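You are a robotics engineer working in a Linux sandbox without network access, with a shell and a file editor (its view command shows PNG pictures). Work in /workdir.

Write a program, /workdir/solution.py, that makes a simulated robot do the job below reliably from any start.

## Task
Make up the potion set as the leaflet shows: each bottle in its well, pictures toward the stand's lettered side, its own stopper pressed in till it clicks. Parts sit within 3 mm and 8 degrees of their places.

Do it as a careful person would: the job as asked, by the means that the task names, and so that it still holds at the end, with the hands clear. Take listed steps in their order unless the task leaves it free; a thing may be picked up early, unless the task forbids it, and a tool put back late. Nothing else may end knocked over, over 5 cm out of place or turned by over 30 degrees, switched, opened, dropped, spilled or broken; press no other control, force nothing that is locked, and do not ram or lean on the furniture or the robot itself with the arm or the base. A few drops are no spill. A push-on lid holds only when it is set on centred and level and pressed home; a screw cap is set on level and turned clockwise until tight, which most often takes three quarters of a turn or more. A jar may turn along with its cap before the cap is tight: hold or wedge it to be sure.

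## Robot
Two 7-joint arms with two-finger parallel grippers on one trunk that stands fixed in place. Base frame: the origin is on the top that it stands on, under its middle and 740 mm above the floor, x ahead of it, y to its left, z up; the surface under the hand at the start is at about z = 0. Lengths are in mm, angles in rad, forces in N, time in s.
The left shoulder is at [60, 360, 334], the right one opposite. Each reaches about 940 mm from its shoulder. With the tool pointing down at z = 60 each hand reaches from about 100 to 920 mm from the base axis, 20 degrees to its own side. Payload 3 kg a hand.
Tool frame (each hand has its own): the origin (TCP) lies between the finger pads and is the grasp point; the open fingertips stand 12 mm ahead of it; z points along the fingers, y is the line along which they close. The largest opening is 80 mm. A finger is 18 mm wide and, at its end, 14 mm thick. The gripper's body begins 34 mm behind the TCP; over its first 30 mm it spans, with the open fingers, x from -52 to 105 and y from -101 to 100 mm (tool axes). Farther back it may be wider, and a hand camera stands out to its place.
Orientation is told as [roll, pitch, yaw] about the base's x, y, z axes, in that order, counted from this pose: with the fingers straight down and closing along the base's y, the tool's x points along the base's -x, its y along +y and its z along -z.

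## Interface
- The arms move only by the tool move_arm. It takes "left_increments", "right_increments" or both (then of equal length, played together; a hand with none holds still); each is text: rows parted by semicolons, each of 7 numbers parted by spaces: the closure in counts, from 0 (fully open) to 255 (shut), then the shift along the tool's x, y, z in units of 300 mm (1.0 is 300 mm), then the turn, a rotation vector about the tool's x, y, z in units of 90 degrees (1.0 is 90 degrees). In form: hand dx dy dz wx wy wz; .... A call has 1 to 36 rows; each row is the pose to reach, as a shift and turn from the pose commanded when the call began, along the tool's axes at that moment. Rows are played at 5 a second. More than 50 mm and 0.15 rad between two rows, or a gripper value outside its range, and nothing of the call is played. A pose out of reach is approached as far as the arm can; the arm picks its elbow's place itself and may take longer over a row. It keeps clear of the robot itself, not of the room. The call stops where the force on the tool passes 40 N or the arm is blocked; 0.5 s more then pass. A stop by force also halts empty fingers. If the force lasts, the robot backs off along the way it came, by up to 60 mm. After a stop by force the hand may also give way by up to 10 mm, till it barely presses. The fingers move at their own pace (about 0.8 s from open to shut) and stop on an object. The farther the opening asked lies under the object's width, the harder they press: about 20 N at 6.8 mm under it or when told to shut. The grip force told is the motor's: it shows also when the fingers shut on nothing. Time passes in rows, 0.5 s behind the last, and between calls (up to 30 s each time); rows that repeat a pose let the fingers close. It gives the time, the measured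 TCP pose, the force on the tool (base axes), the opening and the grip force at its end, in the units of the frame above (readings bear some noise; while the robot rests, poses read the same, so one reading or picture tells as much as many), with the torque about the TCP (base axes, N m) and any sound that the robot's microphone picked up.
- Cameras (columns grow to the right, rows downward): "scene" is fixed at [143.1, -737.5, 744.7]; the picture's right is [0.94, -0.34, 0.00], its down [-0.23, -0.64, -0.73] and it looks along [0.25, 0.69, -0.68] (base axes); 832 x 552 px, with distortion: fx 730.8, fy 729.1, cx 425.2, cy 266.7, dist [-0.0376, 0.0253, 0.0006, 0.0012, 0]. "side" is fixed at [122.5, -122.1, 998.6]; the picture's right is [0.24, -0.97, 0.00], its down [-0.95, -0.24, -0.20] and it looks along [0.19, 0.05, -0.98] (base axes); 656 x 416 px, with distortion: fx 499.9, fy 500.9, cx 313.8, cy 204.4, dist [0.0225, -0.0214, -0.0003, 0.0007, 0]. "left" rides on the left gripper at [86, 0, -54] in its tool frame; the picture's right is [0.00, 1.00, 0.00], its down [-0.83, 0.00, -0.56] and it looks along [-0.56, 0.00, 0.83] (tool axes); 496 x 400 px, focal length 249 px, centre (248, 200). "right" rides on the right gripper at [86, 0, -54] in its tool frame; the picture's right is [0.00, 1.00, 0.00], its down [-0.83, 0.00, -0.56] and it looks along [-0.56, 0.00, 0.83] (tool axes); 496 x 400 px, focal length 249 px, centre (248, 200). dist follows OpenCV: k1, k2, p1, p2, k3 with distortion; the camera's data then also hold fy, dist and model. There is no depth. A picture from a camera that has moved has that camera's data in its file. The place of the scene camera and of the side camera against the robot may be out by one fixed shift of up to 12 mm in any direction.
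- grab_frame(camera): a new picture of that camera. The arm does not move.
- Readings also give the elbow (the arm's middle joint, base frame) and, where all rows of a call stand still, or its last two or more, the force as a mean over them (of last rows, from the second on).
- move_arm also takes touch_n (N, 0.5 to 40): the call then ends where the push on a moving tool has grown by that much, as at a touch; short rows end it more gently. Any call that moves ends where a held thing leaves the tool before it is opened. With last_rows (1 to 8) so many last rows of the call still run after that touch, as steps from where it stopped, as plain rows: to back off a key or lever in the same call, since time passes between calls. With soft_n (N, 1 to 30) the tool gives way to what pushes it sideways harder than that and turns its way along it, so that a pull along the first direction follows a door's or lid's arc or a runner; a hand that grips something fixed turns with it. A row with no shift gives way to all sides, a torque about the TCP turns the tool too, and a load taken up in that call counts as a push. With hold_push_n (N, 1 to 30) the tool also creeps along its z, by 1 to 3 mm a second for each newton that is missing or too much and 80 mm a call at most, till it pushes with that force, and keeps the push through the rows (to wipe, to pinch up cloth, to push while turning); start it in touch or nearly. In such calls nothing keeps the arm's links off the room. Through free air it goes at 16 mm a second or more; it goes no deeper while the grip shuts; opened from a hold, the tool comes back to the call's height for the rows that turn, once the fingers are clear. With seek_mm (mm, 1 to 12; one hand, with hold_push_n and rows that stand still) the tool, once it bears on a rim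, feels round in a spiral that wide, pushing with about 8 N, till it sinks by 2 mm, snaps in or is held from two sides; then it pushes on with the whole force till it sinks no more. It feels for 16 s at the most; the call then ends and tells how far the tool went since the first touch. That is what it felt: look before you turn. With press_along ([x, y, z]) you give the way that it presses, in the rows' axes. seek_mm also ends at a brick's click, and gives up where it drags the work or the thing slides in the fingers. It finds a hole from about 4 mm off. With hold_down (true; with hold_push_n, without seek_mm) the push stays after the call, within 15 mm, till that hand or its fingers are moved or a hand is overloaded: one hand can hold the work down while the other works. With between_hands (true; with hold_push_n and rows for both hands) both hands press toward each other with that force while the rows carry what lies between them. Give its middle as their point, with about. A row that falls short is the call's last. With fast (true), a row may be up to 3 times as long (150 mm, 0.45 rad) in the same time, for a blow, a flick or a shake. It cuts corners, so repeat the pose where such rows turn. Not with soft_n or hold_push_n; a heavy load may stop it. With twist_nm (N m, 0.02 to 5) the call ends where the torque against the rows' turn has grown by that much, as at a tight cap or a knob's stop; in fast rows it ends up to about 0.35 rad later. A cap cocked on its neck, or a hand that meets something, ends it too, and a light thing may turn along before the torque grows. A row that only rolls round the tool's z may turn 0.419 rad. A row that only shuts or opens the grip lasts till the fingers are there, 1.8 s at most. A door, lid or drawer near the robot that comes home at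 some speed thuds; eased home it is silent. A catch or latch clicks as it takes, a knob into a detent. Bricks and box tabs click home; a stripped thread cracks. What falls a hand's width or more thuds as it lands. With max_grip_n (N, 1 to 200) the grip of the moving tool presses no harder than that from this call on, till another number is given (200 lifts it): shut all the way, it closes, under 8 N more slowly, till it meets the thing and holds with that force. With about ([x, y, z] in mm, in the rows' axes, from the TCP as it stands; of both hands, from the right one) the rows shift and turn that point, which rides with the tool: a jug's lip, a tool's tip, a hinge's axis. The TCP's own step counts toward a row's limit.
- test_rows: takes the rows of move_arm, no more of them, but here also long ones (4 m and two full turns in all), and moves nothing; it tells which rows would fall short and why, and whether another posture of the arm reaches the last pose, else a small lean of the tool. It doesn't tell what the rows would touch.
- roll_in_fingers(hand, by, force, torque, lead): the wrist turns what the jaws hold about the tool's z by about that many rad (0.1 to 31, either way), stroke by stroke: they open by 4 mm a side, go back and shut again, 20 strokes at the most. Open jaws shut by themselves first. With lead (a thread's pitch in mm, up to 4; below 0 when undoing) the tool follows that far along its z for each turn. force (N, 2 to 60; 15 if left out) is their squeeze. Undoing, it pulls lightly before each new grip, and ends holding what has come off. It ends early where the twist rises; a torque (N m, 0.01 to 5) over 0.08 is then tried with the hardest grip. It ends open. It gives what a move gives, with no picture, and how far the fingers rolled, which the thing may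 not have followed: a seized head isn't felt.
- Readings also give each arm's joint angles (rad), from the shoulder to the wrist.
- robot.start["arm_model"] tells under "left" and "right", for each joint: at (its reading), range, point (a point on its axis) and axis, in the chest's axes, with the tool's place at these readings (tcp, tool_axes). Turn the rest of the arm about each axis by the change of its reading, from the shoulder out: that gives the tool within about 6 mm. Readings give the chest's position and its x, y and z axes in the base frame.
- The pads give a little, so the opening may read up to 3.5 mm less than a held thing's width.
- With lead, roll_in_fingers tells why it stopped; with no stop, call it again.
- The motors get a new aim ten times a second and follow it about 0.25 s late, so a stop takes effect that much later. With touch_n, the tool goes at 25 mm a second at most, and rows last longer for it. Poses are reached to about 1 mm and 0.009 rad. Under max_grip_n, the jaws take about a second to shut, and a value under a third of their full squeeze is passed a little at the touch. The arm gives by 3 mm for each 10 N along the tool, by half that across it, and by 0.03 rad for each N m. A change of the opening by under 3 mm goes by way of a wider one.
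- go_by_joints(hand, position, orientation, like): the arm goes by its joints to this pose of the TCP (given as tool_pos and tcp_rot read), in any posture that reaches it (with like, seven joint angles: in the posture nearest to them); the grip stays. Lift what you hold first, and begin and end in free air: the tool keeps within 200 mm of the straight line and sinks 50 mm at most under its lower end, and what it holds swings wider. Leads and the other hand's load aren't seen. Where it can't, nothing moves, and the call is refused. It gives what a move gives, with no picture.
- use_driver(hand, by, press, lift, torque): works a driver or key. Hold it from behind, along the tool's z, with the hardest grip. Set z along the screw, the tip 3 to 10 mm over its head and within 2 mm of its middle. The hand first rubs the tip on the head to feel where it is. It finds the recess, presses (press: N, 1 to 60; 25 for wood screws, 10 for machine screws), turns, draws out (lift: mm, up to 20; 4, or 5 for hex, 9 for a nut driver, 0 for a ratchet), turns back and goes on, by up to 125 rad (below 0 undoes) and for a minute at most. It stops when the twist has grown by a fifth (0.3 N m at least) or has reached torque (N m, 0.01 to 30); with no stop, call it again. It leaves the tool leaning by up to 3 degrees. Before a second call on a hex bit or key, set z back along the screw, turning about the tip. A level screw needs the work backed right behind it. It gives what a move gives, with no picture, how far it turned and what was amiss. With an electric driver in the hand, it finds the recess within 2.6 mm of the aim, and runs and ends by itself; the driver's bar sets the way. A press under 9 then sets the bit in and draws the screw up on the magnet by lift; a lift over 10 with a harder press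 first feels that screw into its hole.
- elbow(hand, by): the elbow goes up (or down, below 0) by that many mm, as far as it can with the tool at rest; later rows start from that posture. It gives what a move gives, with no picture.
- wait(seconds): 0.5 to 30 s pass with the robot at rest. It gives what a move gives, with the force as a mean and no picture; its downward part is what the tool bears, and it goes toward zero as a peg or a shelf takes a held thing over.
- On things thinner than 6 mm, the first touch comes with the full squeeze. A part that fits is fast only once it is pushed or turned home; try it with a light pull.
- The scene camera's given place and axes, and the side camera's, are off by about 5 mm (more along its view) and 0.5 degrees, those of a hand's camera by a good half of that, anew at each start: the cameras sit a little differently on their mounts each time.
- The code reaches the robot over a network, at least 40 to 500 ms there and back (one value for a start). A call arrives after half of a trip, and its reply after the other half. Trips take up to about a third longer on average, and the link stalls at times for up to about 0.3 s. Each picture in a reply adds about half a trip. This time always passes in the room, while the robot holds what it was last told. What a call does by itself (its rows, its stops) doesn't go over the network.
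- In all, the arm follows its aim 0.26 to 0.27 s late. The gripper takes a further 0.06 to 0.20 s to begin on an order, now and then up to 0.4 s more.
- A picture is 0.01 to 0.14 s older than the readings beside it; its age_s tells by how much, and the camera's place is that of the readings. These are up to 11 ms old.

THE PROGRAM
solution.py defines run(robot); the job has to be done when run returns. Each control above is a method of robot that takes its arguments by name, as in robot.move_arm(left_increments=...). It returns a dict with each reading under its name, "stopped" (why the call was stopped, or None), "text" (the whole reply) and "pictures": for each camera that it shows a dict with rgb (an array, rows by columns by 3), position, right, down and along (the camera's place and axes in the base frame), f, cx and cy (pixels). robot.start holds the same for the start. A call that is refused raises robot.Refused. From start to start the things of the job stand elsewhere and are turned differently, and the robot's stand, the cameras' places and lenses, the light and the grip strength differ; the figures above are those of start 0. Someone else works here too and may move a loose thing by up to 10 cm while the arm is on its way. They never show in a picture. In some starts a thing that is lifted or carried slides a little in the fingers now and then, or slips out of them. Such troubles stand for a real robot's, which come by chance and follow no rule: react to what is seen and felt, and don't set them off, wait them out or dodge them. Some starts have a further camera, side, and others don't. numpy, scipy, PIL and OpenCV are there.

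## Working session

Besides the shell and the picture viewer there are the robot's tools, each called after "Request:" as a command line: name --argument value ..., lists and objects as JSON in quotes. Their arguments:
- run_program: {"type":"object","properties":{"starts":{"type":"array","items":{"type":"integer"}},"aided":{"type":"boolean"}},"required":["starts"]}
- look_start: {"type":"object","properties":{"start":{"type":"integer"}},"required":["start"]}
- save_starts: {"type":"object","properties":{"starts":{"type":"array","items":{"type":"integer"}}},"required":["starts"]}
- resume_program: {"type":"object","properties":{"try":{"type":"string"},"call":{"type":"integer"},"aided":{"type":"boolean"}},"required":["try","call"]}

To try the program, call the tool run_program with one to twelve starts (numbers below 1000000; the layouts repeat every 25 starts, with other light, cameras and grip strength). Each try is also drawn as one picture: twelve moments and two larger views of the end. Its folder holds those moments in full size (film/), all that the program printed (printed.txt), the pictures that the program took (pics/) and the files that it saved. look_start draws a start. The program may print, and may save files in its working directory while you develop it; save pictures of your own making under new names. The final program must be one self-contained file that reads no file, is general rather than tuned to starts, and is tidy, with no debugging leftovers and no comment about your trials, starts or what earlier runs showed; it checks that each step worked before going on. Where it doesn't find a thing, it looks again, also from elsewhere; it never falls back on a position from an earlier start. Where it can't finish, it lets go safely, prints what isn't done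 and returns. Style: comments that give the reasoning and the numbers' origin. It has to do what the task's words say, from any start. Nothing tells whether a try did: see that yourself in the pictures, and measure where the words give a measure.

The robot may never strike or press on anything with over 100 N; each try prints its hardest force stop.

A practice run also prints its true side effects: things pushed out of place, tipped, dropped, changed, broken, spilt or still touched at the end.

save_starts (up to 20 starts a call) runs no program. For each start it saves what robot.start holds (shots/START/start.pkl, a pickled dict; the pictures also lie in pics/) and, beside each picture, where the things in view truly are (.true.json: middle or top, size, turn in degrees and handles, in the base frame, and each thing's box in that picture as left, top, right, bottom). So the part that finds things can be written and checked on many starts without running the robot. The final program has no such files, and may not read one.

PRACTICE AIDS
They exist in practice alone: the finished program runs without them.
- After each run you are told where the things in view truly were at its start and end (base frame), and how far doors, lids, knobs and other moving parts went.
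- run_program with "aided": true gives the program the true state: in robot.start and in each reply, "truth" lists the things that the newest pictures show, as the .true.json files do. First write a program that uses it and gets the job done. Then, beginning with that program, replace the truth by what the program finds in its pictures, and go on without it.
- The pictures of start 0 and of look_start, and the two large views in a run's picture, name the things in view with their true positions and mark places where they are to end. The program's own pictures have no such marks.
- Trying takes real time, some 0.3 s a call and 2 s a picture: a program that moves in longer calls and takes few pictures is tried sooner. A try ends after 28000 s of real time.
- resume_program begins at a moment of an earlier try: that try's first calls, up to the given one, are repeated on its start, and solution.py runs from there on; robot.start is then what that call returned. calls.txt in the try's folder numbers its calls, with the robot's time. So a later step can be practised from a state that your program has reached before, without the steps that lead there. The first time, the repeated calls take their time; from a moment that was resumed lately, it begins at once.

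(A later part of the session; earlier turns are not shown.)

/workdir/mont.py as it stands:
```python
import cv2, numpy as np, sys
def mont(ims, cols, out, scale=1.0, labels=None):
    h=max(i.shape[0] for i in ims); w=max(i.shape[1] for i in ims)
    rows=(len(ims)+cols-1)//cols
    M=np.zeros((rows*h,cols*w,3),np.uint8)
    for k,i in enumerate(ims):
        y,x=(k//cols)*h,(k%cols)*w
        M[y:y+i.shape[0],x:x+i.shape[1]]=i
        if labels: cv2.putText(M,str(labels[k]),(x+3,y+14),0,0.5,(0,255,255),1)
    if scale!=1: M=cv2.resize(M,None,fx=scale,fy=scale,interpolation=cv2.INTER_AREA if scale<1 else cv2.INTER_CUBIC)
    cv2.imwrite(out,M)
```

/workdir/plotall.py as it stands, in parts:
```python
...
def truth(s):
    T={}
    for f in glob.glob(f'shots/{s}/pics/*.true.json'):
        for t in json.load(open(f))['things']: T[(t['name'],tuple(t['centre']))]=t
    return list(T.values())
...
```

```bash
cd /workdir; cat src/c_parts.py src/d_room.py
```

```text
# ----------------------------------------------------------------- the parts

def layered(view, kind, pose):
    """The part's pieces from front to back, each with the corners of its outline."""
    eye = apply(inverse(pose), view.pose[:3, 3])[2]
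    for piece in sorted(kind.pieces, key=lambda p: max(p.profile[0][0] - eye, eye - p.profile[-1][0])):
        pixels = view.project(apply(pose, piece.corners))
        hull = cv2.convexHull(pixels.astype(np.float32), returnPoints=False)[:, 0]
        yield piece, piece.corners[hull], pixels[hull]


def outline(view, kind, pose):
    """Points of the part on the edges that this view shows, their outward direction and their colour."""
    shapes = []
    for piece, corners, pixels in layered(view, kind, pose):
        sides = np.roll(pixels, -1, 0) - pixels
        shapes.append((piece, corners, pixels, length(sides), unit(np.c_[sides[:, 1], -sides[:, 0]])))
    points, normals, colours = [], [], []
    for i, (piece, corners, pixels, sides, outward) in enumerate(shapes):
        ends = np.r_[0, np.cumsum(sides)]
        marks = np.arange(1, ends[-1], max(2, ends[-1] / 150))
        side = np.searchsorted(ends, marks) - 1
        share = ((marks - ends[side]) / sides[side])[:, None]
        on_edge = corners[side] * (1 - share) + np.roll(corners, -1, 0)[side] * share
        places = view.project(apply(pose, on_edge))
        keep = np.ones(len(marks), bool)
        for j, (other, _, others, _, out) in enumerate(shapes):
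            if j < i or (j > i and other.colour == piece.colour):
                keep &= ((places[:, None] - others) * out).sum(2).max(1) > 1.5
        points.append(on_edge[keep])
        normals.append(outward[side[keep]])
        colours += [piece.colour] * keep.sum()
    return np.vstack(points), np.vstack(normals), np.array(colours)


def find_edges(view, mask, kind, pose, reach):
    """Look for the part's edges within reach (mm) of its outline.

    An edge is a step in the picture where the piece's own colour ends.  Gives
    points of the part, the edges' places and directions, and a weight from 0 to 1.
    """
    points, normals, colours = outline(view, kind, pose)
    pixels = view.project(apply(pose, points))
    span = max(2.0, reach * view.focal / max(view.depth(apply(pose, points)).mean(), 30))
    shown = np.all([sample(mask, pixels + k * normals) > 0.9 for k in (-2, 0, 2)], 0)
    points, normals, colours, pixels = points[shown], normals[shown], colours[shown], pixels[shown]
    steps = np.arange(-np.ceil(span) - 3, np.ceil(span) + 3.1, 0.5)
    places = pixels[:, None] + steps[:, None] * normals[:, None]
    rgb = sample(view.layer('rgb'), places)
    own = np.zeros(places.shape[:2])
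    for colour in set(colours):
        own[colours == colour] = sample(view.layer(colour), places[colours == colour])
    inside = np.max([own[:, k:k - 12] for k in (0, 2, 4)], 0)
    outside = (own[:, 10:-2] + own[:, 12:]) / 2
    step = length(rgb[:, 8:-4] - rgb[:, 4:-8]) / (length(rgb[:, 6:-6]) + 0.3) ** 0.5
    prior = np.exp(-0.3 * (steps[6:-6] / span) ** 2) * sample(mask, places[:, 6:-6])
    # White has no hue to tell it from the table, so there the step itself counts for more.
    agreement = np.clip(inside - 0.7 * outside, 0, 1) + np.where(colours == 'white', 0.5, 0.1)[:, None]
    at, _ = peak(step * agreement * prior)
    rows, near = np.arange(len(at)), np.round(at).astype(int)
    # The colour only chooses the step; its place is where the picture changes fastest.
    at, height = peak(step * (np.abs(np.arange(step.shape[1]) - near[:, None]) <= 3))
    weight = ramp(height, 0.02, 0.12) * np.clip(agreement[rows, near], 0, 1)
    return points, pixels + (steps[6] + at / 2)[:, None] * normals, normals, weight


def fit_part(views, kind, prior, slack, about=None, reaches=(5, 2.5, 1, 1), hiders=(), held=False):
    """Fit a part's pose to its edges; gives the pose and the share of its outline that agrees.

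    slack tells how far the pose may stray from the prior along and round the
    axes of `about` (the part's own, if none).  A held part is given in the tool frame.
    """
    about = prior if about is None else about
    slack = np.array(slack, float)
    masks = [view.free(in_front(view, hiders, (view.tool @ prior if held else prior)[:3, 3])) for view in views]
    x, support = np.zeros(6), 0.0

    def posed(x, view=None):
        pose = about @ nudge(x * slack) @ inverse(about) @ prior
        return view.tool @ pose if held and view else pose

    for reach in reaches:
        edges = [(view, *find_edges(view, mask, kind, posed(x, view), reach)) for view, mask in zip(views, masks)
                 if view.depth(posed(x, view)[:3, 3]) > 45]
        weight = np.concatenate([np.zeros(0)] + [edge[4] for edge in edges])
        if weight.sum() < 6:
            return posed(x), 0.0

        def misses(x, edges=edges):
            return np.concatenate([((view.project(apply(posed(x, view), points)) - found) * normals).sum(1)
                                   for view, points, found, normals, _ in edges])

        gaps = misses(x)
        slopes = np.array([(misses(x + 0.01 * e) - gaps) / 0.01 for e in np.eye(6)]).T
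        change = np.zeros(6)
        for tolerance in np.geomspace(max(reach, 1), max(reach / 4, 0.5), 6):
            # Neighbouring edge points err alike, so each counts as if it were good to 1.5 pixels only.
            w = weight / (1 + ((gaps + slopes @ change) / tolerance) ** 2) ** 1.5 / 1.5 ** 2
            change = -np.linalg.solve(slopes.T * w @ slopes + np.eye(6), slopes.T * w @ gaps + x)
        x = x + change
        support = np.mean(np.minimum(2 * weight, 1) * (np.abs(gaps + slopes @ change) < 1))
    return posed(x), support


def in_front(view, bodies, point):
    """Those convex bodies that lie nearer to the camera than the point."""
    eye = view.pose[:3, 3]
    return [body for body in bodies if length(body.mean(0)[:2] - eye[:2]) < length(point[:2] - eye[:2]) + 5]


def bodies_of(kind, pose):
    return [apply(pose, piece.corners) for piece in kind.pieces]


def likeness(views, masks, kind, pose):
    """How well the part, put there, explains the colours: they should fill its outline and end at it."""
    tally = {piece.colour: np.zeros(2) for piece in kind.pieces}
    spill = weight = 0.0
    for view, mask in zip(views, masks):
        corners = apply(pose, kind.corners)
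        if view.depth(corners).min() < 30:
            continue
        pixels = view.project(corners)
        low = np.maximum(pixels.min(0).astype(int) - 6, 0)
        high = np.minimum(pixels.max(0).astype(int) + 8, mask.shape[::-1])
        if np.any(high - low < 8):
            continue
        window = np.s_[low[1]:high[1], low[0]:high[0]]
        drawn = np.zeros(mask[window].shape, np.uint8)
        pieces = list(layered(view, kind, pose))[::-1]
        for number, (_, _, hull) in enumerate(pieces, 1):
            cv2.fillConvexPoly(drawn, np.round((hull - low) * 8).astype(np.int32), number, shift=3)
        shown = mask[window] > 0
        inside = (drawn > 0) & shown
        border = (cv2.dilate(drawn, np.ones((11, 11), np.uint8)) > 0) & (drawn == 0) & shown
        if inside.sum() > 20 and border.any():
            share = inside.sum() / np.count_nonzero(drawn)
            for number, (piece, _, _) in enumerate(pieces, 1):
                fits = view.layer(piece.colour)[window][(drawn == number) & shown]
                tally[piece.colour] += share / inside.sum() * np.array([fits.sum(), fits.size])
            spill += share * view.layer(kind.colour)[window][border].mean()
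            weight += share
    if weight == 0:
        return 0.0
    # Each colour has to be there: a small piece such as the iris counts for more than its area.
    filled, area = np.array([row for row in tally.values() if row[1] > 0]).T
    filled = np.exp(np.average(np.log(filled / area + 0.05), weights=area ** 0.5)) - 0.05
    return (filled * weight - 1.3 * spill) / (weight + 0.2)


def resting(kind, tilt, yaw, roll, place):
    """The pose of the part at rest on the table, with its coloured middle over this place."""
    pose = spin('z', yaw) @ spin('y', tilt) @ spin('z', roll)
    middle = apply(pose, [0, 0, kind.mark])
    return shift(place[0] - middle[0], place[1] - middle[1], -apply(pose, kind.corners)[:, 2].min()) @ pose


def refit(views, kind, pose, hiders=(), reaches=(5, 2.5, 1, 1)):
    """Fit a part that rests somewhere: an upright one can only slide and turn, a fallen one may be propped up."""
    if tilt_of(pose) < 1e-3:
        turns = kind.flats or kind.colour == 'cyan'
        return fit_part(views, kind, pose, (8, 8, 1e-3, 1e-6, 1e-6, 0.3 if turns else 1e-6), None, reaches, hiders)
    about = frame(pose[:3, :3], apply(pose, [0, 0, kind.mark]))
    return fit_part(views, kind, pose, (3, 3, 5, 0.1, 0.1, 0.1 if kind.flats else 1e-6), about, reaches, hiders)


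def search_part(views, kind, known=(), near=None, within=None):
    """Look for one part, standing or lying.  Gives its pose and likeness, or None and 0.

    known are the convex bodies of parts already found, whose pixels are spoken
    for; within tells for an array of places whether the part can be there.
    """
    masks = [view.free(known) for view in views]
    xs, ys = np.arange(-60, 640, 4.0), np.arange(-580, 440, 4.0)
    if near is not None:
        xs, ys = xs[np.abs(xs - near[0]) < 130], ys[np.abs(ys - near[1]) < 130]
    places = lattice(xs, ys)
    guesses = []
    for fallen in (False, True):
        # The white eyeball is told by its iris or, on its side, by its cork.
        colour, heights = kind.colour, [12] if fallen else [10, 30, 50, 65] if kind.is_bottle else [kind.mark]
        if colour == 'white':
            colour, heights = ('cork', [10]) if fallen else ('green', [38])
        votes = [vote(views, colour, np.c_[places, np.full(len(places), z)], masks) for z in heights]
        plan = np.mean([share * seen / (seen + 0.3) for share, seen in votes], 0)
        plan = (plan if within is None else plan * within(places)).reshape(len(xs), len(ys))
        plan = ndimage.gaussian_filter(plan, 1.0) - ndimage.gaussian_filter(plan, 7.0)
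        tops = np.flatnonzero((plan == ndimage.maximum_filter(plan, 7)) & (plan > 0.08))
        for place in places[tops[np.argsort(-plan.flat[tops])[:5]]]:
            if not fallen:
                poses = [resting(kind, 0, yaw, 0, place) for yaw in (rad([0, 45, 90, 135]) if kind.flats else [0])]
            else:
                ahead = 15 if kind.colour == 'white' else 0
                poses = [resting(kind, tilt, yaw, -kind.flats[0] if kind.flats else 0,
                                 place + ahead * np.array([np.cos(yaw), np.sin(yaw)]))
                         for tilt in kind.rests for yaw in np.arange(12) * TURN / 12]
            scored = sorted(((likeness(views, masks, kind, pose), pose) for pose in poses), key=lambda g: -g[0])
            guesses += scored[:3 if fallen else 2]
    best, best_score = None, 0.0
    for _, pose in sorted(guesses, key=lambda g: -g[0])[:6]:
        pose, support = refit(views, kind, pose, known, (9, 6, 3, 2))
        score = likeness(views, masks, kind, pose) * (0.6 + 0.4 * support)
        if score > best_score:
            best, best_score = pose, score
    return best, best_score


def label_evidence(views, kind, pose, hiders=()):
    """For each turn of the bottle about its axis that leaves its shape as it is: is the picture on -y then?

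    Gives the turns, the evidence (above 0 for, below 0 against) and how well that side was seen.
    The label is cream, 17 mm wide (20 on the oval) and reaches from 21.5 to 44 mm.
    """
    turns = np.array(kind.flats) + TURN / 4 if kind.flats else np.arange(0, TURN, rad(1))
    front = kind.pieces[0].section[kind.pieces[0].section[:, 1] < 1e-6]
    front = front[np.argsort(front[:, 0])]
    edge = 10 if kind.colour == 'red' else 8.5
    label = lattice(np.linspace(2, 2 * edge - 2, 7) - edge, np.linspace(24, 41.5, 6))
    around = lattice(np.linspace(-6, 6, 5), [12, 17, 47])
    if not kind.flats:  # the round one can be turned anyhow, so the label's sides are needed too
        label = np.vstack([label] + 2 * [lattice([-edge + 0.6, edge - 0.6], np.linspace(24, 41.5, 6))])
        around = np.vstack([around] + [lattice([-edge - k, edge + k], np.linspace(24, 41.5, 6)) for k in (0.6, 1.5, 3)])
    x, z = np.vstack([label, around]).T
    patch = np.c_[x, np.interp(x, *front.T), z]
    poses = np.array([pose @ spin('z', turn) for turn in turns])
    points = patch @ poses[:, :3, :3].transpose(0, 2, 1) + poses[:, None, :3, 3]
    evidence, seen = np.zeros(len(turns)), np.zeros(len(turns))
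    for view in views:
        middle = points[:, :len(label)].mean(1)
        depth = view.depth(middle)
        if depth.min() < 30:
            continue
        pixels = view.project(points)
        shown = sample(view.free(in_front(view, hiders, pose[:3, 3])), pixels) > 0.9
        # Gloss thins the bottle's colour out but keeps its hue, which the label has not.
        own = sample(view.layer('tint ' + kind.colour), pixels)
        on, off = ((own * shown)[:, part].sum(1) / np.maximum(shown[:, part].sum(1), 1)
                   for part in (np.s_[:len(label)], np.s_[len(label):]))
        facing = -(unit(view.pose[:3, 3] - middle) * poses[:, :3, 1]).sum(1)
        weight = ramp(facing, 0.25, 0.6) * ramp(shown.mean(1), 0.5, 0.9) * ramp(depth, 600, 200) * ramp(off, 0.2, 0.6)
        evidence += weight * (1 - 2 * np.minimum(on / np.maximum(off, 0.05), 1))
        seen += weight
    return turns, evidence, seen


# ---------------------------------------------------- what else is on the table

LEAFLET_SLOPE = rad(63)  # a leaflet leans back on its own foot, and is 265 mm high


def find_leaflets(views):
    """The leaflets, from their print seen in two pictures.  Each is (x at y = 0, dx / dy, least y, greatest y)."""
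    sift, matcher, points = cv2.SIFT_create(1500), cv2.BFMatcher(), [np.zeros((0, 3))]
    marks = [sift.detectAndCompute(cv2.cvtColor(view.raw, cv2.COLOR_RGB2GRAY), view.clear) for view in views]
    sights = [(view, *mark) for view, mark in zip(views, marks) if len(mark[0]) > 1]
    for (a, keys_a, codes_a), (b, keys_b, codes_b) in combinations(sights, 2):
        pairs = [m for m, n in matcher.knnMatch(codes_a, codes_b, k=2) if m.distance < 0.8 * n.distance]
        base = b.pose[:3, 3] - a.pose[:3, 3]
        if not pairs or length(base) < 80:
            continue
        ray_a = a.rays(np.array([keys_a[m.queryIdx].pt for m in pairs]))
        ray_b = b.rays(np.array([keys_b[m.trainIdx].pt for m in pairs]))
        square = np.cross(ray_a, ray_b)
        reach = (np.cross(base, ray_b) * square).sum(1) / np.maximum(length(square) ** 2, 1e-6)
        meet = (np.abs(unit(square) @ base) < 6) & (length(square) > 0.15) & (reach > 0)
        points.append(a.pose[:3, 3] + ray_a[meet] * reach[meet, None])
    points = np.vstack(points)
    points = points[(points[:, 2] > 25) & (points[:, 2] < 280) & (points[:, 0] > 400) & (points[:, 0] < 850)]
    foot, y = points[:, 0] - points[:, 2] / np.tan(LEAFLET_SLOPE), points[:, 1]
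    leaflets, taken = [], []
    while len(y) >= 12 and len(leaflets) < 3:
        # A sheet is 420 mm wide: try one about each point, at each likely slant.
        on = max(((np.abs(foot - foot[i] - slant * (y - y[i])) < 6) & (np.abs(y - y[i]) < 220)
                  for i in range(0, len(y), 1 + len(y) // 150) for slant in np.arange(-0.3, 0.31, 0.03)), key=np.sum)
        if on.sum() < 12:
            break
        slant, x = np.polyfit(y[on], foot[on], 1) if np.ptp(y[on]) > 100 else (0, foot[on].min() - 10)
        low, high = np.percentile(y[on], [2, 98])
        # What was not seen of a sheet may lie to either side, but not in front of another sheet.
        spare = max(30, 420 - (high - low))
        leaflets.append((x, slant, max([low - spare] + [end for end in taken if end < low]),
                         min([high + spare] + [end for end in taken if end > high])))
        taken += [low, high]
        rest = (y < low - 30) | (y > high + 30)
        foot, y = foot[rest], y[rest]
    return leaflets


def leaflet_points(leaflets):
    sheets = [np.zeros((0, 3))]
    for x, slant, low, high in leaflets:
        y, z = lattice(np.arange(low, high + 1, 9), np.arange(0, 270, 9)).T
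        sheets.append(np.c_[x + slant * y + z / np.tan(LEAFLET_SLOPE), y, z])
    return np.vstack(sheets)


def before_leaflets(leaflets, places):
    x, y = places[:, 0], places[:, 1]
    return np.all([x > -1e9] + [(y < low) | (y > high) | (x < x0 + slant * y + 5)
                                for x0, slant, low, high in leaflets], 0)


def find_clutter(views, known, leaflets):
    """Points on the things that are not the job's: the wooden rack, and the other kit on its blue mat."""
    masks = [view.free(known) for view in views]
    xs, ys = np.arange(60, 620, 5.0), np.arange(-480, 560, 5.0)
    places = lattice(xs, ys)

    def level(z):
        return np.c_[places, np.full(len(places), z)]

    def solid(cells, size):
        cells = (cells & before_leaflets(leaflets, places)).reshape(len(xs), len(ys))
        return ndimage.binary_opening(cells, np.ones((size, size)))

    wood, seen = vote(views, 'wood', level(12), masks)
    points = [level(12)[solid((wood > 0.7) & (seen > 1), 3).ravel()]]
    patches, count = ndimage.label(solid(vote(views, 'blue', level(0), masks)[0] > 0.4, 2))
    if count:
        mat = np.zeros(patches.shape, np.uint8)
        blue = patches == 1 + np.bincount(patches[patches > 0] - 1).argmax()
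        cv2.fillConvexPoly(mat, cv2.convexHull(cv2.findNonZero(np.uint8(blue))), 1)
        # Something stands where the pictures show no blue.  The white ghost is
        # 96 mm high and 61 mm wide; the rest of that kit stays under 50 mm.
        blue, seen = vote(views, 'blue', level(2), masks)
        taken = solid(ndimage.binary_erosion(mat).ravel() & (seen > 0) & (blue < 0.45), 5)
        inward = ndimage.distance_transform_edt(taken).ravel()
        points += [level(z)[inward > cells] for z, cells in ((10, 0), (28, 1.5), (48, 3))]
        pale = np.mean([vote(views, 'pale', level(z), masks)[0] for z in (5, 25, 45, 65)], 0) ** 2 * (1 - blue)
        pale = ndimage.gaussian_filter(pale.reshape(taken.shape) * taken, 3.5)
        if pale.max() > 0.15:
            points += [np.c_[CIRCLE * radius + places[pale.argmax()], np.full(len(CIRCLE), z)] for z, radius in
                       ((10, 34), (25, 33), (40, 32), (55, 30), (70, 28), (82, 23), (92, 15), (100, 6))]
    return np.vstack(points)
```

```bash
cd /workdir; cat src/e_arm.py src/f_plan.py; cat dev.py; cat t10.py
```

```text
# ------------------------------------------------------------------ the arms

class Setback(Exception):
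    """A step did not go as it should; the job looks again and carries on."""


def tool_pose(position, yaw=0.0, pitch=0.0, roll=0.0):
    """Pitch above 0 raises the camera's side of the hand; at yaw 0 the camera looks along +x."""
    return frame(Rotation.from_euler('xyz', [roll, pitch, yaw]).as_matrix() * [-1, 1, -1], position)


def raised(pose, by):
    return shift(0, 0, by) @ pose


def hand_boxes(opening):
    """The hand as boxes in the tool frame: (least corner, greatest corner).  The first two are the fingertips."""
    inner = opening / 2
    fingers = [[(-half, inner, front), (half, inner + thick, back)]
               for half, thick, front, back in ((9, 14, -6, 12), (10, 20, -14, -6), (10.5, 26, -34, -14))]
    mirrored = [[(a[0], -b[1], a[2]), (b[0], -a[1], b[2])] for a, b in fingers]
    return np.array([box for pair in zip(fingers, mirrored) for box in pair] + [
        [(-22, -101, -105), (22, 101, -34)],   # body
        [(-22, -122, -110), (22, 122, -60)],   # its cable
        [(-52, -18, -80), (-20, 18, -40)],     # the block behind it
        [(70, -16, -80), (108, 16, -38)],      # camera
        [(20, -16, -100), (100, 16, -68)],     # its strut
        [(-72, -72, -150), (72, 72, -108)],    # the last link with its handle
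        [(-50, -50, -250), (50, 50, -95)]], float)


def balls(points, radius):
    """Obstacles are rows of x, y, z and a radius."""
    return np.c_[points, np.full(len(points), radius)]


def rod(a, b, radius):
    return balls(np.linspace(a, b, 2 + int(2 * length(np.subtract(b, a)) / radius)), radius)


def hand_clearance(poses, opening, obstacles, first_box=0):
    """For each tool pose, the least gap between the hand and the obstacles or the table (counted up to 40 mm)."""
    boxes = hand_boxes(opening)
    middles, halves = boxes.mean(1), (boxes[:, 1] - boxes[:, 0]) / 2
    gaps = np.zeros(len(poses))
    for i, pose in enumerate(poses):
        lowest = apply(pose, middles)[:, 2] - halves @ np.abs(pose[2, :3])
        # The table's height is known well, so the fingertips may come closer to it than to anything else.
        gaps[i] = min(40, 4 * lowest[:2].min(), lowest[2:].min())
        local = apply(inverse(pose), obstacles[:, :3])
        near = np.all(np.abs(local - [18, 0, -119]) < np.add.outer(obstacles[:, 3], [130, 162, 171]), 1)
        if near.any():
            beyond = np.abs(local[near, None] - middles[first_box:]) - halves[first_box:]
            distance = length(np.maximum(beyond, 0)) + np.minimum(beyond.max(2), 0)
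            gaps[i] = min(gaps[i], (distance.min(1) - obstacles[near, 3]).min())
    return gaps


# The post between the arms: its foot, its bracket and its slanting pole.
POST = np.vstack([balls(np.c_[CIRCLE * 37, np.full(len(CIRCLE), 15)], 20),
                  rod((50, -10, 86), (-100, -10, 86), 26), rod((50, 10, 86), (-100, 10, 86), 26),
                  rod((0, 0, 20), (0, 0, 70), 40), rod((0, 0, 100), (-100, 0, 530), 30)])


class Arm:
    """One arm with its gripper and camera.  It moves along given poses; planning is the job's."""

    def __init__(self, robot, side):
        self.robot, self.side, self.reading = robot, side, robot.start
        self.sign = 1 if side == 'left' else -1
        model = robot.start['arm_model'][side]
        chest = frame(np.array(robot.start['chest axes']).T, robot.start['chest position'])
        self.zero, self.limits = np.array(model['at']), np.array(model['range'])
        self.points, self.axes = apply(chest, model['point']), np.array(model['axis']) @ chest[:3, :3].T
        self.zero_tool = chest @ frame(np.array(model['tool_axes']).T, model['tcp'])
        self.camera = Camera()
        self.order = 80.0  # the opening last asked for; 0 grips
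        # Out of the other arm's way.  The left one has little to clear, and may have a wall at its side.
        azimuth = 0.25 if side == 'left' else -2.3
        self.park = self.unfold([310, azimuth, 450, 0, 0, 0] if side == 'right' else [330, azimuth, 450, -0.3, 0, 0])
        self.hub = tool_pose((360, 110 * self.sign, 240), -0.7 * self.sign)

    # ---- readings

    @property
    def pose(self):
        roll, pitch, yaw = self.reading[self.side + '_tcp_rot']
        return tool_pose(self.reading[self.side + '_tool_pos'], yaw, pitch, roll)

    @property
    def opening(self):
        return self.reading[self.side + '_gripper_width']

    @property
    def push(self):
        """How hard the tool presses down."""
        return self.reading[self.side + '_wrist_force'][2]

    def look(self):
        picture = self.robot.grab_frame(camera=self.side)['pictures'][self.side]
        return View(self.camera, picture, self.opening)

    # ---- kinematics

    def fold(self, pose):
        """A pose as radius and azimuth about the shoulder, height, wrist turn, pitch and roll.

        The wrist turn is the yaw less the azimuth; the last joint gives it 164
        degrees either way from a middle 45 degrees inward.  A straight line in
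        these numbers keeps off both the arm's own base and that joint's ends.
        """
        offset = pose[:2, 3] - self.points[0, :2]
        roll, pitch, yaw = Rotation.from_matrix(pose[:3, :3] * [-1, 1, -1]).as_euler('xyz')
        middle = -self.sign * TURN / 8
        return np.array([length(offset), heading(offset), pose[2, 3],
                         middle + wrap(yaw - heading(offset) - middle), pitch, roll])

    def unfold(self, numbers):
        radius, azimuth, z, wrist, pitch, roll = numbers
        x, y = self.points[0, :2] + radius * np.array([np.cos(azimuth), np.sin(azimuth)])
        return tool_pose((x, y, z), azimuth + wrist, pitch, roll)

    def forward(self, joints):
        """For rows of joint angles: the tool's axes and place, and a point and the axis of each joint."""
        turn, move = np.tile(np.eye(3), (len(joints), 1, 1)), np.zeros((len(joints), 3))
        points, axes = [], []
        for point, axis, angles in zip(self.points, self.axes, (joints - self.zero).T):
            points.append(turn @ point + move)
            axes.append(turn @ axis)
            turn = turn @ Rotation.from_rotvec(np.outer(angles, axis)).as_matrix()
            move = points[-1] - turn @ point
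        return (turn @ self.zero_tool[:3, :3], turn @ self.zero_tool[:3, 3] + move,
                np.stack(points, 1), np.stack(axes, 1))

    def solve(self, poses):
        """Joint angles for these poses, elbow up, and how far each set stays from the joints' ends (rad)."""
        change = np.array([self.fold(pose) for pose in poses]) - self.fold(self.zero_tool)
        joints = np.tile(self.zero, (len(poses), 1))
        joints[:, 0] += change[:, 1] * np.sign(self.axes[0, 2])
        joints[:, 6] += change[:, 3] * np.sign(self.axes[6, 2])
        for _ in range(24):
            turn, tip, points, axes = self.forward(joints)
            miss = np.c_[(poses[:, :3, 3] - tip) / 300,
                         Rotation.from_matrix(poses[:, :3, :3] @ turn.transpose(0, 2, 1)).as_rotvec()]
            slopes = np.concatenate([np.cross(axes, tip[:, None] - points) / 300, axes], 2)
            step = (slopes @ np.linalg.solve(slopes.transpose(0, 2, 1) @ slopes + 0.003 * np.eye(6), miss[..., None]))[..., 0]
            joints += step / np.maximum(1, np.abs(step).max(1, keepdims=True) / 0.25)
        spare = np.minimum(joints - self.limits[:, 0], self.limits[:, 1] - joints)
        spare[:, 3] = np.minimum(spare[:, 3], joints[:, 3] - 0.65)  # the elbow is straight at 0.47
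        return joints, np.where(length(miss) < 0.01, spare.min(1), -1)

    def links(self, joints):
        """Balls round the forearm and the wrist, for rows of joint angles."""
        _, _, points, _ = self.forward(joints)
        elbow, wrist, last = points[:, 3], points[:, 5], points[:, 6]
        middles = np.stack([elbow + (wrist - elbow) * share for share in (0, 0.3, 0.55, 0.8, 1)] + [last], 1)
        return np.concatenate([middles, np.broadcast_to([[75], [70], [65], [75], [75], [60]], (len(joints), 6, 1))], 2)

    def base(self):
        x, y, z = self.points[0]
        return np.vstack([rod((x, y, 0), (x, y, z), 85), rod((x - 60, y, 0), (x - 60, y, 70), 100)])

    def parked_body(self):
        joints = self.solve(self.park[None])[0]
        _, tip, points, axes = self.forward(joints)
        shoulder, across = points[0, 1], 75 * axes[0, 1]
        return np.vstack([self.base(), rod(shoulder - across, shoulder + across, 75), rod(shoulder, points[0, 3], 75),
                          self.links(joints)[0], balls(tip + 80 * UP, 125)])

    # ---- moving

    def rows(self, start, poses):
        counts = round(255 * (1 - self.order / 80))
        steps = [np.r_[(inverse(start) @ pose)[:3, 3] / 300, turn_between(start, pose) / (TURN / 4)] for pose in poses]
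        return {self.side + '_increments':
                '; '.join(f'{counts} ' + ' '.join(f'{value:.6f}' for value in step) for step in steps)}

    def reaches(self, poses):
        """Whether the robot's own check lets the tool pass through these poses."""
        try:
            return 'fall short' not in self.robot.test_rows(**self.rows(self.pose, poses))['text']
        except self.robot.Refused:
            return False

    def play(self, poses, start=None, **options):
        """Go through these poses, 0.2 s each.  Gives why the robot stopped short, or None.

        Rows count from the commanded pose, which friction keeps a few mm from
        the true one; counting them from the measured pose takes that offset out.
        """
        start = self.pose if start is None else start
        for first in range(0, len(poses), 36):
            batch = poses[first:first + 36]
            self.reading = self.robot.move_arm(**self.rows(start, batch), **options)
            if self.reading['stopped'] or 'out of reach' in self.reading['text']:
                return self.reading['stopped'] or 'out of reach'
            start = batch[-1]
        return None

    def slide(self, goal, step=15.0, start=None, **options):
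        """A straight move in steps of at most so many mm."""
        start = self.pose if start is None else start
        move = np.r_[(inverse(start) @ goal)[:3, 3], turn_between(start, goal)]
        count = 1 + int(max(length(move[:3]) / step, length(move[3:]) / 0.1))
        return self.play([start @ nudge(move * k / count) for k in range(1, count + 1)], start, **options)

    def set_opening(self, opening):
        self.order = float(np.clip(opening, 0, 80))
        self.play([self.pose] * 2)

    def sweep(self, start, goal, step):
        """Poses from start to goal round the shoulder, easing in and out; step is the longest in mm."""
        a, b = self.fold(start), self.fold(goal)
        way = length(np.array([b[0] - a[0], (b[1] - a[1]) * max(a[0], b[0]), b[2] - a[2]]))
        angle = length(np.array([b[1] - a[1] + b[3] - a[3], b[4] - a[4], b[5] - a[5]]))
        count = int(np.ceil(1.5 * max(way / step, angle / (0.003 * step))))
        return [self.unfold(a + (b - a) * share ** 2 * (3 - 2 * share)) for share in np.linspace(0, 1, count + 1)[1:]]


# ------------------------------------------------------------------ planning

FINGER_GAP = 5.0  # room on each side of a part when the fingers go round it


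@dataclass(eq=False)
class Grasp:
    tool: np.ndarray  # in the part's frame
    width: float
    height: float     # where on the part's axis the pads close
    cost: float


def grasps_of(kind):
    """All ways to take a part: the pads close across its axis, and the hand may lean about the line between them."""
    anyhow = np.arange(24) * TURN / 24
    if kind.is_bottle:
        # The body guides a bottle best; the lip is for when the body can't be got at.
        holds = [(41, 4, kind.flats or anyhow, 0), (68, 2, anyhow, 4)]
    elif kind.colour == 'cyan':  # the crystal tapers, so it is held by its collar
        holds = [(14, 8, anyhow, 0), (14, 4, anyhow, 0.5)]
    else:
        holds = [(27, -2, anyhow, 0), (27, 4, anyhow, 0.5)]
    grasps = []
    for height, back, directions, cost in holds:
        near = kind.corners if not kind.is_bottle or height < 50 else kind.pieces[2].corners
        for direction in directions:
            width = np.ptp(near[:, :2] @ [np.cos(direction), np.sin(direction)])
            for lean in range(-70, 71, 10):
                tool = tool_pose((0, 0, height), direction - TURN / 4, rad(lean)) @ shift(0, 0, -back)
                # A camera that is raised sees less of the part's foot.
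                grasps.append(Grasp(tool, width, height, cost + (lean / (22 if lean > 0 else 30)) ** 2))
    return [grasp for grasp in grasps
            if hand_clearance([raised(grasp.tool, 500)], 80, balls(kind.skin + 500 * UP, 0), 6)[0] > 4]


def discomfort(arm, poses, opening, obstacles, least=2.0):
    """A cost for each tool pose that grows near obstacles and the joints' ends; infinite where it can't be."""
    _, first, back = np.unique(np.round(poses[:, :3].reshape(len(poses), -1) * 50), axis=0,
                               return_index=True, return_inverse=True)
    poses, cost = poses[first], np.full(len(first), np.inf)
    index = np.flatnonzero(poses[:, 2, 2] < -0.25)
    if len(index):
        joints, spare = arm.solve(poses[index])
        index, joints, spare = index[spare > 0.06], joints[spare > 0.06], spare[spare > 0.06]
    if len(index):
        gaps = np.minimum(hand_clearance(poses[index], opening, obstacles), link_clearance(arm, joints, obstacles))
        cost[index] = np.where(gaps > least, 3 * ramp(gaps, least + 12, least) ** 2 + 3 * ramp(spare, 0.4, 0.06) ** 2
                               + 0.5 * ramp(gaps, 40, 0), np.inf)
    return cost[back.ravel()]


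def link_clearance(arm, joints, obstacles):
    links = arm.links(joints)
    gaps = links[..., 2] - links[..., 3]
    for radius in np.unique(obstacles[:, 3]):
        distance = cKDTree(obstacles[obstacles[:, 3] == radius, :3]).query(links[..., :3], distance_upper_bound=250)[0]
        gaps = np.minimum(gaps, distance - radius - links[..., 3])
    return gaps.min(1)


def routes(arm, start, goal, opening, obstacles, load=None):
    """Clear ways from start to goal, lowest first: straight up, round the shoulder, straight down.

    load is the held part's skin in the tool frame.  It is carried low, so that
    it has not far to fall; an empty hand passes above the tallest part (115 mm).
    """
    step = 42 if load is None else 32
    things = obstacles[obstacles[:, 3] < 15]
    tree = cKDTree(things[:, :3])

    def clear(poses):
        gaps = hand_clearance(poses, opening, obstacles)
        if load is not None:
            skins = np.array([apply(pose, load) for pose in poses])
            posts = length(skins[:, ::4, None] - POST[:, :3]) - POST[:, 3]
            gaps = np.min([gaps, tree.query(skins, distance_upper_bound=40)[0].min(1), skins[..., 2].min(1) - 5,
                           posts.min((1, 2)) + 5], 0)
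        return gaps

    # Near its ends a way need not be freer than they are.
    need = np.clip(clear([start, goal]) - 2, -50, 13)
    lowest = max(start[2, 3], goal[2, 3], 150 if load is None else 0)
    for by_hub in (False, True):
        for z in lowest + np.array([0, 20, 40, 65, 95, 135, 190]):
            corners = [raised(pose, z - pose[2, 3]) for pose in (start, goal)]
            if by_hub:
                corners.insert(1, raised(arm.hub, max(0, z - arm.hub[2, 3])))
            across = [pose for a, b in zip(corners, corners[1:]) for pose in arm.sweep(a, b, step)]
            fine = [corners[0]] + [pose for a, b in zip(corners, corners[1:]) for pose in arm.sweep(a, b, 20)]
            places = np.array([pose[:3, 3] for pose in fine])
            needed = np.min([np.maximum(need[k], np.minimum(13, need[k] + 0.25 * length(places - end[:3, 3])))
                             for k, end in enumerate((start, goal))], 0)
            if np.any(clear(fine) < needed):
                continue
            if link_clearance(arm, arm.solve(np.array(fine[::2]))[0], things).min() < 0:
                continue
            # The arm follows 0.26 s late and cuts corners, so it dwells at each of them.
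            yield (arm.sweep(start, corners[0], 30) + corners[:1] + across + corners[-1:]
                   + arm.sweep(corners[-1], goal, 30) + [goal])


def thinned(poses, most=30):
    """Fewer poses of the same way, for the robot's own check."""
    return [poses[i] for i in np.unique(np.linspace(0, len(poses) - 1, min(most, 2 + len(poses) // 3)).astype(int))]


def viewpoints(point, distances=(190, 250), elevations=(42, 55, 70)):
    """Tool poses from which the camera has this point clear of the fingers."""
    poses = []
    for distance, elevation, azimuth, aside in lattice(distances, rad(elevations), np.arange(24) * TURN / 24,
                                                       rad([-25, 0, 25])):
        eye = point + distance * np.array([np.cos(azimuth) * np.cos(elevation), np.sin(azimuth) * np.cos(elevation),
                                           np.sin(elevation)])
        # With the fingers straight down the camera looks 56 degrees below level.
        pose = tool_pose(eye, azimuth + np.pi + aside, elevation - rad(56 + 7))
        poses.append(pose @ shift(*-HAND_CAMERA[:3, 3]))
    return np.array(poses)
import glob,pickle,time,os
for _f in sorted(glob.glob('/workdir/src/[a-f]_*.py')): exec(compile(open(_f).read(),_f,'exec'))
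from mont import mont
np.set_printoptions(precision=2,suppress=True,linewidth=200)
def kind_of(n):
    for k in KINDS:
        if k.name.split()[0]==n.split()[0] and k.name.split()[-1]==n.split()[-1]: return k
def load8(run):
    L=pickle.load(open(f'{run}/log.pkl','rb')); C={'left':Camera(),'right':Camera()}
    V=[(l[0],l[1],View(C[l[1]],l[2],l[3][l[1]+'_gripper_width'])) for l in L if l[1] in C]
    for h in C:
        vs=[v for t,c,v in V if c==h and t=='survey']
        if vs: balance(C[h],vs)
    T={}
    for l in L:
        for t in l[4] or []: T[t['name'] if t['name']!='leaflet' else 'leaflet%d'%(t['centre'][1]>100)]=t
    return C,V,T
def yaw_of(P): return np.degrees(heading(P[:,0]))
def calibrated8(run):
    f=f'v/cal_{os.path.basename(run)}.pkl'
    C,V,T=load8(run)
    if not os.path.exists(f):
        t=T['potion stand']; S=shift(*t['centre'][:2],0)@spin('z',rad(t['yaw']))
        for h in C:
            vs=[v for g,c,v in V if c==h and np.linalg.norm(v.pose[:3,3]-S[:3,3])<450]
            if vs: S=fit_stand(vs,S,(7,4,2,1.5),calibrate=C[h])[0]
        pickle.dump((S,{h:C[h].mount for h in C}),open(f,'wb'))
    S,M=pickle.load(open(f,'rb'))
    for h in C: C[h].mount=M[h]; C[h].calibrated=True
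    return C,V,T,S
def draw(view,kind,pose,size=220,reach=1,half=None,edges=True):
    c=view.project(apply(pose,[[0,0,kind.height/2]]))[0]; half=half or kind.height*.62*view.focal/view.depth(apply(pose,[0,0,kind.height/2])); k=size/2/half
    M=np.array([[-k,0,size/2+k*c[0]],[0,-k,size/2+k*c[1]]])
    im=cv2.warpAffine(view.raw[:,:,::-1].copy(),M,(size,size),flags=cv2.INTER_CUBIC)
    P,N,_=outline(view,kind,pose)
    for p in view.project(apply(pose,P))@M[:,:2].T+M[:,2]: cv2.circle(im,tuple(np.round(p*8).astype(int)),8,(255,255,0),-1,shift=3)
    if edges:
        P,F,N,W=find_edges(view,view.clear,kind,pose,reach)
        for p,w in zip(F@M[:,:2].T+M[:,2],W):
            if w>.3: cv2.circle(im,tuple(np.round(p*8).astype(int)),8,(255,0,255),-1,shift=3)
    return im
exec(open('dev.py').read())
from plotall import truth
class R: pass
G={k:grasps_of(k) for k in KINDS}; print({k.name:len(g) for k,g in G.items()})
def scene(s):
    T=truth(s); at={}; obs=[]
    for t in T:
        k=kind_of(t['name']); c=np.array(t['centre'])
        if k:
            at[k]=shift(*c[:2],0)@spin('z',rad(t['yaw'])) if t['tilt']==0 else None
            if at[k] is None:
                L={2:-90,18:0,21:90,16:90}[s]; P=resting(k,k.rests[0],rad(L),0,c[:2]); at[k]=shift(*(c-apply(P,[0,0,k.height/2]))[:2],0)@P
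        elif t['name']=='potion stand': S=shift(*c[:2],0)@spin('z',rad(t['yaw']))
        elif t['name']=='leaflet':
            y,z=lattice(np.arange(-210,211,9),np.arange(0,270,9)).T; obs.append(balls(apply(shift(*c[:2],0)@spin('z',rad(t['yaw']+90)),np.c_[-96+z/np.tan(LEAFLET_SLOPE),y,z]),8))
        elif t['name']=='ghost shade': obs+=[balls(np.c_[CIRCLE*r+c[:2],np.full(24,z)],2) for z,r in((10, 34), (25, 33), (40, 32), (55, 30), (70, 28), (82, 23), (92, 15), (100, 6))]
        elif t['name']=='witch hat': obs+=[balls(np.c_[CIRCLE*r+c[:2],np.full(24,z)],2) for z,r in((10,26),(28,12),(48,4))]
    return at,S,np.vstack(obs)
if __name__=='__main__':
  for s in range(25):
    r=R(); r.start=pickle.load(open(f'shots/{s}/start.pkl','rb')); A={h:Arm(r,h) for h in('right','left')}
    at,S,obs=scene(s); out=[]; t0=time.time()
    for i,k in enumerate(KINDS):
        if k not in at: out.append('?'); continue
        goals=[S@WELLS[i]] if i<4 else [S@WELLS[i-4]@SEAT@spin('z',a) for a in np.arange(24)*TURN/24]
        res=''
        for h,a in A.items():
            o=A['left' if h=='right' else 'right']
            O=np.vstack([obs,POST,a.base(),o.parked_body(),balls(apply(S,lattice(np.arange(-114,115,8),np.arange(-28,29,8),[19])),1)]+[balls(apply(P,kk.skin),1) for kk,P in at.items() if kk is not k and not(i>=4 and kk is KINDS[i-4])])
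            T=np.array([g.tool for g in G[k]]); w=max(g.width for g in G[k])+10
            c1=discomfort(a,at[k]@T,w,O); c2=discomfort(a,np.concatenate([g@T for g in goals]),w,O).reshape(len(goals),-1).min(0)
            gc=np.array([g.cost for g in G[k]]); tot=(c1+c2+gc).min()
            res+='%s%s '%(h[0],'%.0f'%tot if tot<99 else '(%.0f,%.0f)'%((c1+gc).min(),(c2+gc).min()))
            if tot<3: break
        out.append(res.replace('inf','-')); at[k]=goals[0]
    print(s,'| '.join(out),'%.0fs'%(time.time()-t0))
```

View /workdir/start0/pics/000_scene.png

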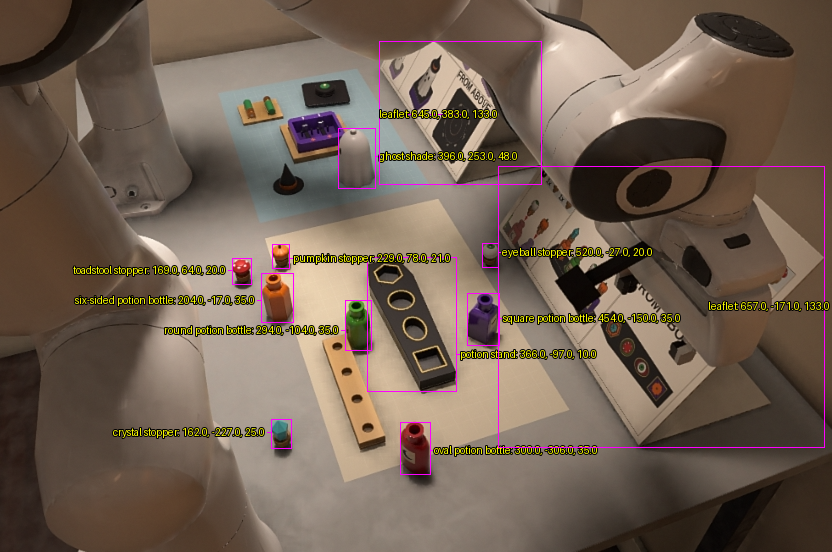

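```bash
cd /workdir; cat plotall.py | head -30; cat mont.py; python3 - <<'E'
from plotall import truth
for s in (2,16,18,21,23):
    print(s)
    for t in truth(s):
        if 'stopper' in t['name'] or 'bottle' in t['name'] or 'stand' in t['name']: print('  ',t['name'],t['centre'],t.get('yaw'),t.get('tilt'))
E
cat solution.py | head -80
```

```text
import json,glob,cv2,numpy as np
from mont import mont
def truth(s):
    T={}
    for f in glob.glob(f'shots/{s}/pics/*.true.json'):
        for t in json.load(open(f))['things']: T[(t['name'],tuple(t['centre']))]=t
    return list(T.values())
if __name__=='__main__':
    ims=[]
    col={'round':(0,180,0),'square':(200,0,120),'six-sided':(0,140,255),'oval':(0,0,200),'toadstool':(0,0,255),'pumpkin':(0,140,255),'crystal':(200,200,0),'eyeball':(120,120,120),'potion':(0,0,0)}
    for s in range(25):
        im=np.full((340,380,3),255,np.uint8)
        P=lambda x,y:(int((330-y)*0.42),int((720-x)*0.42))
        for y in(360,-360,0): cv2.circle(im,P(60 if y else 0,y),30 if y else 20,(150,150,150),-1)
        for t in truth(s):
            c=t['centre'];a=np.radians(t['yaw']);R=np.array([[np.cos(a),-np.sin(a)],[np.sin(a),np.cos(a)]])
            q=[P(*(np.array(c[:2])+R@(np.array(k)*np.array(t['size'][:2])/2))) for k in[(1,1),(1,-1),(-1,-1),(-1,1)]]
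            cv2.polylines(im,[np.array(q)],True,col.get(t['name'].split()[0],(160,160,160)),2 if 'bottle' in t['name'] else 1)
        ims.append(im)
    mont(ims,5,'v/plan.png',1,list(range(25)))
    P=np.array([t['centre'] for s in range(25) for t in truth(s) if 'bottle' in t['name'] or 'stopper' in t['name']])
    print(len(P),P.min(0),P.max(0))
    for s in range(25):
        T=[t for t in truth(s) if 'bottle' in t['name'] or 'stopper' in t['name']]
        P=np.array([t['centre'][:2] for t in T]); D=np.linalg.norm(P[:,None]-P[None],axis=2)+np.eye(len(P))*999
        print(s,len(T),D.min().round(),np.linalg.norm(P,axis=1).min().round(),np.linalg.norm(P-[60,-360],axis=1).min().round())
import cv2, numpy as np, sys
def mont(ims, cols, out, scale=1.0, labels=None):
    h=max(i.shape[0] for i in ims); w=max(i.shape[1] for i in ims)
    rows=(len(ims)+cols-1)//cols
    M=np.zeros((rows*h,cols*w,3),np.uint8)
    for k,i in enumerate(ims):
        y,x=(k//cols)*h,(k%cols)*w
        M[y:y+i.shape[0],x:x+i.shape[1]]=i
        if labels: cv2.putText(M,str(labels[k]),(x+3,y+14),0,0.5,(0,255,255),1)
    if scale!=1: M=cv2.resize(M,None,fx=scale,fy=scale,interpolation=cv2.INTER_AREA if scale<1 else cv2.INTER_CUBIC)
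    cv2.imwrite(out,M)
2
   potion stand [414.0, -194.0, 10.0] -107.0 0
   round potion bottle [140.0, 117.0, 35.0] 53.0 0
   square potion bottle [473.0, 104.0, 35.0] 165.0 0
   six-sided potion bottle [391.0, 46.0, 35.0] -166.0 0
   oval potion bottle [315.0, 103.0, 35.0] 84.0 0
   toadstool stopper [247.0, 111.0, 20.0] 148.0 0
   pumpkin stopper [298.0, -65.0, 21.0] 125.0 0
   crystal stopper [262.0, -317.0, 10.0] 71.0 94
   eyeball stopper [330.0, -353.0, 20.0] 132.0 0
16
   potion stand [357.0, -43.0, 10.0] -1.0 0
   round potion bottle [103.0, -127.0, 35.0] -44.0 0
   square potion bottle [284.0, 104.0, 35.0] -36.0 0
   six-sided potion bottle [188.0, 28.0, 35.0] 165.0 0
   oval potion bottle [410.0, 100.0, 35.0] -127.0 0
   toadstool stopper [347.0, -234.0, 20.0] -171.0 0
   pumpkin stopper [343.0, 92.0, 21.0] -20.0 0
   crystal stopper [236.0, -308.0, 25.0] 79.0 0
   eyeball stopper [210.0, -74.0, 10.0] 14.0 89
18
   potion stand [293.0, -258.0, 10.0] 63.0 0
   round potion bottle [361.0, 36.0, 35.0] -17.0 0
   square potion bottle [223.0, 189.0, 35.0] 140.0 0
   six-sided potion bottle [86.0, -40.0, 35.0] -102.0 0
   oval potion bottle [396.0, -45.0, 35.0] -23.0 0
   toadstool stopper [299.0, -86.0, 20.0] 8.0 0
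   pumpkin stopper [106.0, -99.0, 21.0] 17.0 0
   crystal stopper [199.0, -316.0, 10.0] -73.0 94
   eyeball stopper [117.0, 41.0, 20.0] 105.0 0
21
   potion stand [436.0, -200.0, 10.0] -111.0 0
   round potion bottle [477.0, -38.0, 35.0] -133.0 0
   square potion bottle [308.0, -32.0, 35.0] 78.0 0
   six-sided potion bottle [211.0, -209.0, 35.0] -95.0 0
   oval potion bottle [478.0, 88.0, 35.0] -54.0 0
   toadstool stopper [222.0, -43.0, 20.0] 102.0 0
   pumpkin stopper [328.0, 83.0, 21.0] -151.0 0
   crystal stopper [274.0, -43.0, 10.0] -86.0 94
   eyeball stopper [240.0, -350.0, 20.0] 85.0 0
23
   potion stand [236.0, 6.0, 10.0] 91.0 0
   round potion bottle [104.0, -89.0, 35.0] 134.0 0
   square potion bottle [399.0, -10.0, 35.0] -139.0 0
   six-sided potion bottle [151.0, 225.0, 35.0] 121.0 0
   oval potion bottle [104.0, 32.0, 35.0] 18.0 0
   toadstool stopper [351.0, -202.0, 20.0] -111.0 0
   pumpkin stopper [373.0, 125.0, 21.0] 55.0 0
   crystal stopper [17.0, -172.0, 25.0] -137.0 0
   eyeball stopper [286.0, -202.0, 20.0] 56.0 0
import numpy as np, cv2, time, pickle
from scipy.spatial.transform import Rotation as Rot
R0=np.diag([-1.,1,-1])
def rpy2R(r): return Rot.from_euler('xyz',r).as_matrix()@R0
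def R2rpy(R): return Rot.from_matrix(R@R0).as_euler('xyz')
class X:
    def __init__(s,robot):
        s.r=robot; s.last=robot.start; s.grip={'left':0,'right':0}; s.n=0; s.log=[]
    def pose(s,h): return np.array(s.last[h+'_tool_pos'],float),rpy2R(s.last[h+'_tcp_rot'])
    def rows(s,h,p,R,grip=None,step=45,ang=0.14):
        p0,Rc=s.pose(h); d=Rc.T@(np.array(p,float)-p0); w=Rot.from_matrix(Rc.T@R).as_rotvec()
        n=int(max(1,np.ceil(np.linalg.norm(d)/step),np.ceil(np.linalg.norm(w)/ang)))
        g=s.grip[h] if grip is None else grip
        return '; '.join('%d '%g+' '.join('%.5f'%v for v in np.r_[d*k/n/300,w*k/n/(np.pi/2)]) for k in range(1,n+1))
    def go(s,h,p,R,grip=None,step=45,ang=0.14,**kw):
        rows=s.rows(h,p,R,grip,step,ang)
        if grip is not None: s.grip[h]=grip
        t=time.time()
        s.last=s.r.move_arm(**{h+'_increments':rows},**kw)
        pp,RR=s.pose(h)
        print('go',h,np.round(p,1),np.round(R2rpy(R),2),'err',np.round(pp-p,1),np.round(Rot.from_matrix(RR@R.T).as_rotvec(),3),s.last['stopped'],list(s.last.get('pictures',{})),'%.1fs'%(time.time()-t),'t',s.last['t'],'F',s.last[h+'_wrist_force'],'w',s.last[h+'_gripper_width'],s.last[h+'_grip_force'])
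        return s.last
    def keep(s,tag,rep=None):
        rep=rep or s.last
        s.log.append((tag,rep))
    def dump(s): pickle.dump(s.log,open('log.pkl','wb'))
def lookpose(target,yaw,elev,dist,up=0):
    """tool pose so that the camera looks at target along heading yaw, elev below level"""
    pitch=-(np.radians(55.8)-elev)
    R=rpy2R([0,pitch,yaw])
    al=np.array([np.cos(yaw)*np.cos(elev-up),np.sin(yaw)*np.cos(elev-up),-np.sin(elev-up)])
    c=np.array(target,float)-al*dist
    return c-R@np.array([86,0,-54.]),R
def snap(x,cam,tag):
    r=x.r.grab_frame(camera=cam); x.log.append((tag,cam,r['pictures'][cam],{k:v for k,v in x.last.items() if k!='pictures'},r.get('truth')))
CAMP=np.array([86.3,0,-53.8]); CAMA=np.array([[0,1,0],[-.8268,0,-.5625],[-.5625,0,.8268]])
def campose(p):
    A=np.array([p['right'],p['down'],p['along']]); R=A.T@CAMA; return p['position']-R@CAMP,R
class Y(X):
    def __init__(s,r):
        X.__init__(s,r); s.cmd={h:X.pose(s,h) for h in('left','right')}
    def pose(s,h): return s.cmd[h]
    def go(s,h,p,R,grip=None,step=45,ang=0.14,**kw):
        p=np.array(p,float)
        rows=s.rows(h,p,R,grip,step,ang)
        if grip is not None: s.grip[h]=grip
        s.last=s.r.move_arm(**{h+'_increments':rows},**kw)
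        pp,RR=X.pose(s,h)
        extra=[l for l in s.last['text'].split('\n') if not l.startswith(('left_','right_','chest','t:')) and 'joints allow' not in l]
        s.cmd[h]=(pp,RR) if s.last['stopped'] or 'out of reach' in s.last['text'] else (p,R)
        print('go',h,np.round(p,1),np.round(R2rpy(R),2),'err',np.round(pp-p,1),'t',s.last['t'],'F',s.last[h+'_wrist_force'],'w',s.last[h+'_gripper_width'],s.last[h+'_grip_force'],extra)
        return s.last
    def snap(s,h,tag):
        snap(s,h,tag); p,R=campose(s.log[-1][2]); print('   cam-cmd',(p-s.cmd[h][0]).round(2),Rot.from_matrix(R@s.cmd[h][1].T).as_rotvec().round(4),tag); return p,R
    def test(s,h,poses):
        p0,Rc=s.pose(h)
        rows='; '.join('%d '%s.grip[h]+' '.join('%.5f'%v for v in np.r_[Rc.T@(np.array(p)-p0)/300,Rot.from_matrix(Rc.T@R).as_rotvec()/(np.pi/2)]) for p,R in poses)
        return s.r.test_rows(**{h+'_increments':rows})['text']
def run(robot):
    x=Y(robot)
    def mv(h,p,R):
        x.cmd[h]=X.pose(x,h); return x.go(h,p,R)
    for h in('left','right'):
        p,R=x.pose(h); mv(h,[min(p[0],520),p[1],400],R)
    park={'left':([300,620,520],rpy2R([0,0,.8])),'right':([300,-620,520],rpy2R([0,0,-.8]))}
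    mv('left',*park['left']); mv('right',*park['right'])
    for h,views in(('right',[(300,-330,380,0),(300,-130,380,0),(260,-100,340,.6),(260,-300,340,.6)]),('left',[(300,270,380,0),(300,70,380,0),(260,30,340,.6),(260,230,340,.6)])):
        for cx,cy,cz,pt in views:
            R=rpy2R([0,pt,0]); mv(h,np.array([cx,cy,cz])-R@CAMP,R); x.snap(h,'survey')
        T={t['name']:t for t in robot.start['truth']}
        c=np.array(T['potion stand']['centre']); az=np.arctan2(c[1]-(360 if h=='left' else -360),c[0]-60)
        mv(h,[380,-100,250],rpy2R([0,0,0]))
        for dy in(-1.2,0,1.2):
            R=rpy2R([0,0,az+dy]); p=np.array([np.clip(c[0],330,400),max(c[1],-200),170]); mv(h,p,R); x.snap(h,'stand')
        mv(h,[400,150 if h=='left' else -150,350],rpy2R([0,0,0]))
        mv(h,*park[h])
    snap(x,'scene','end')
    x.dump()
```

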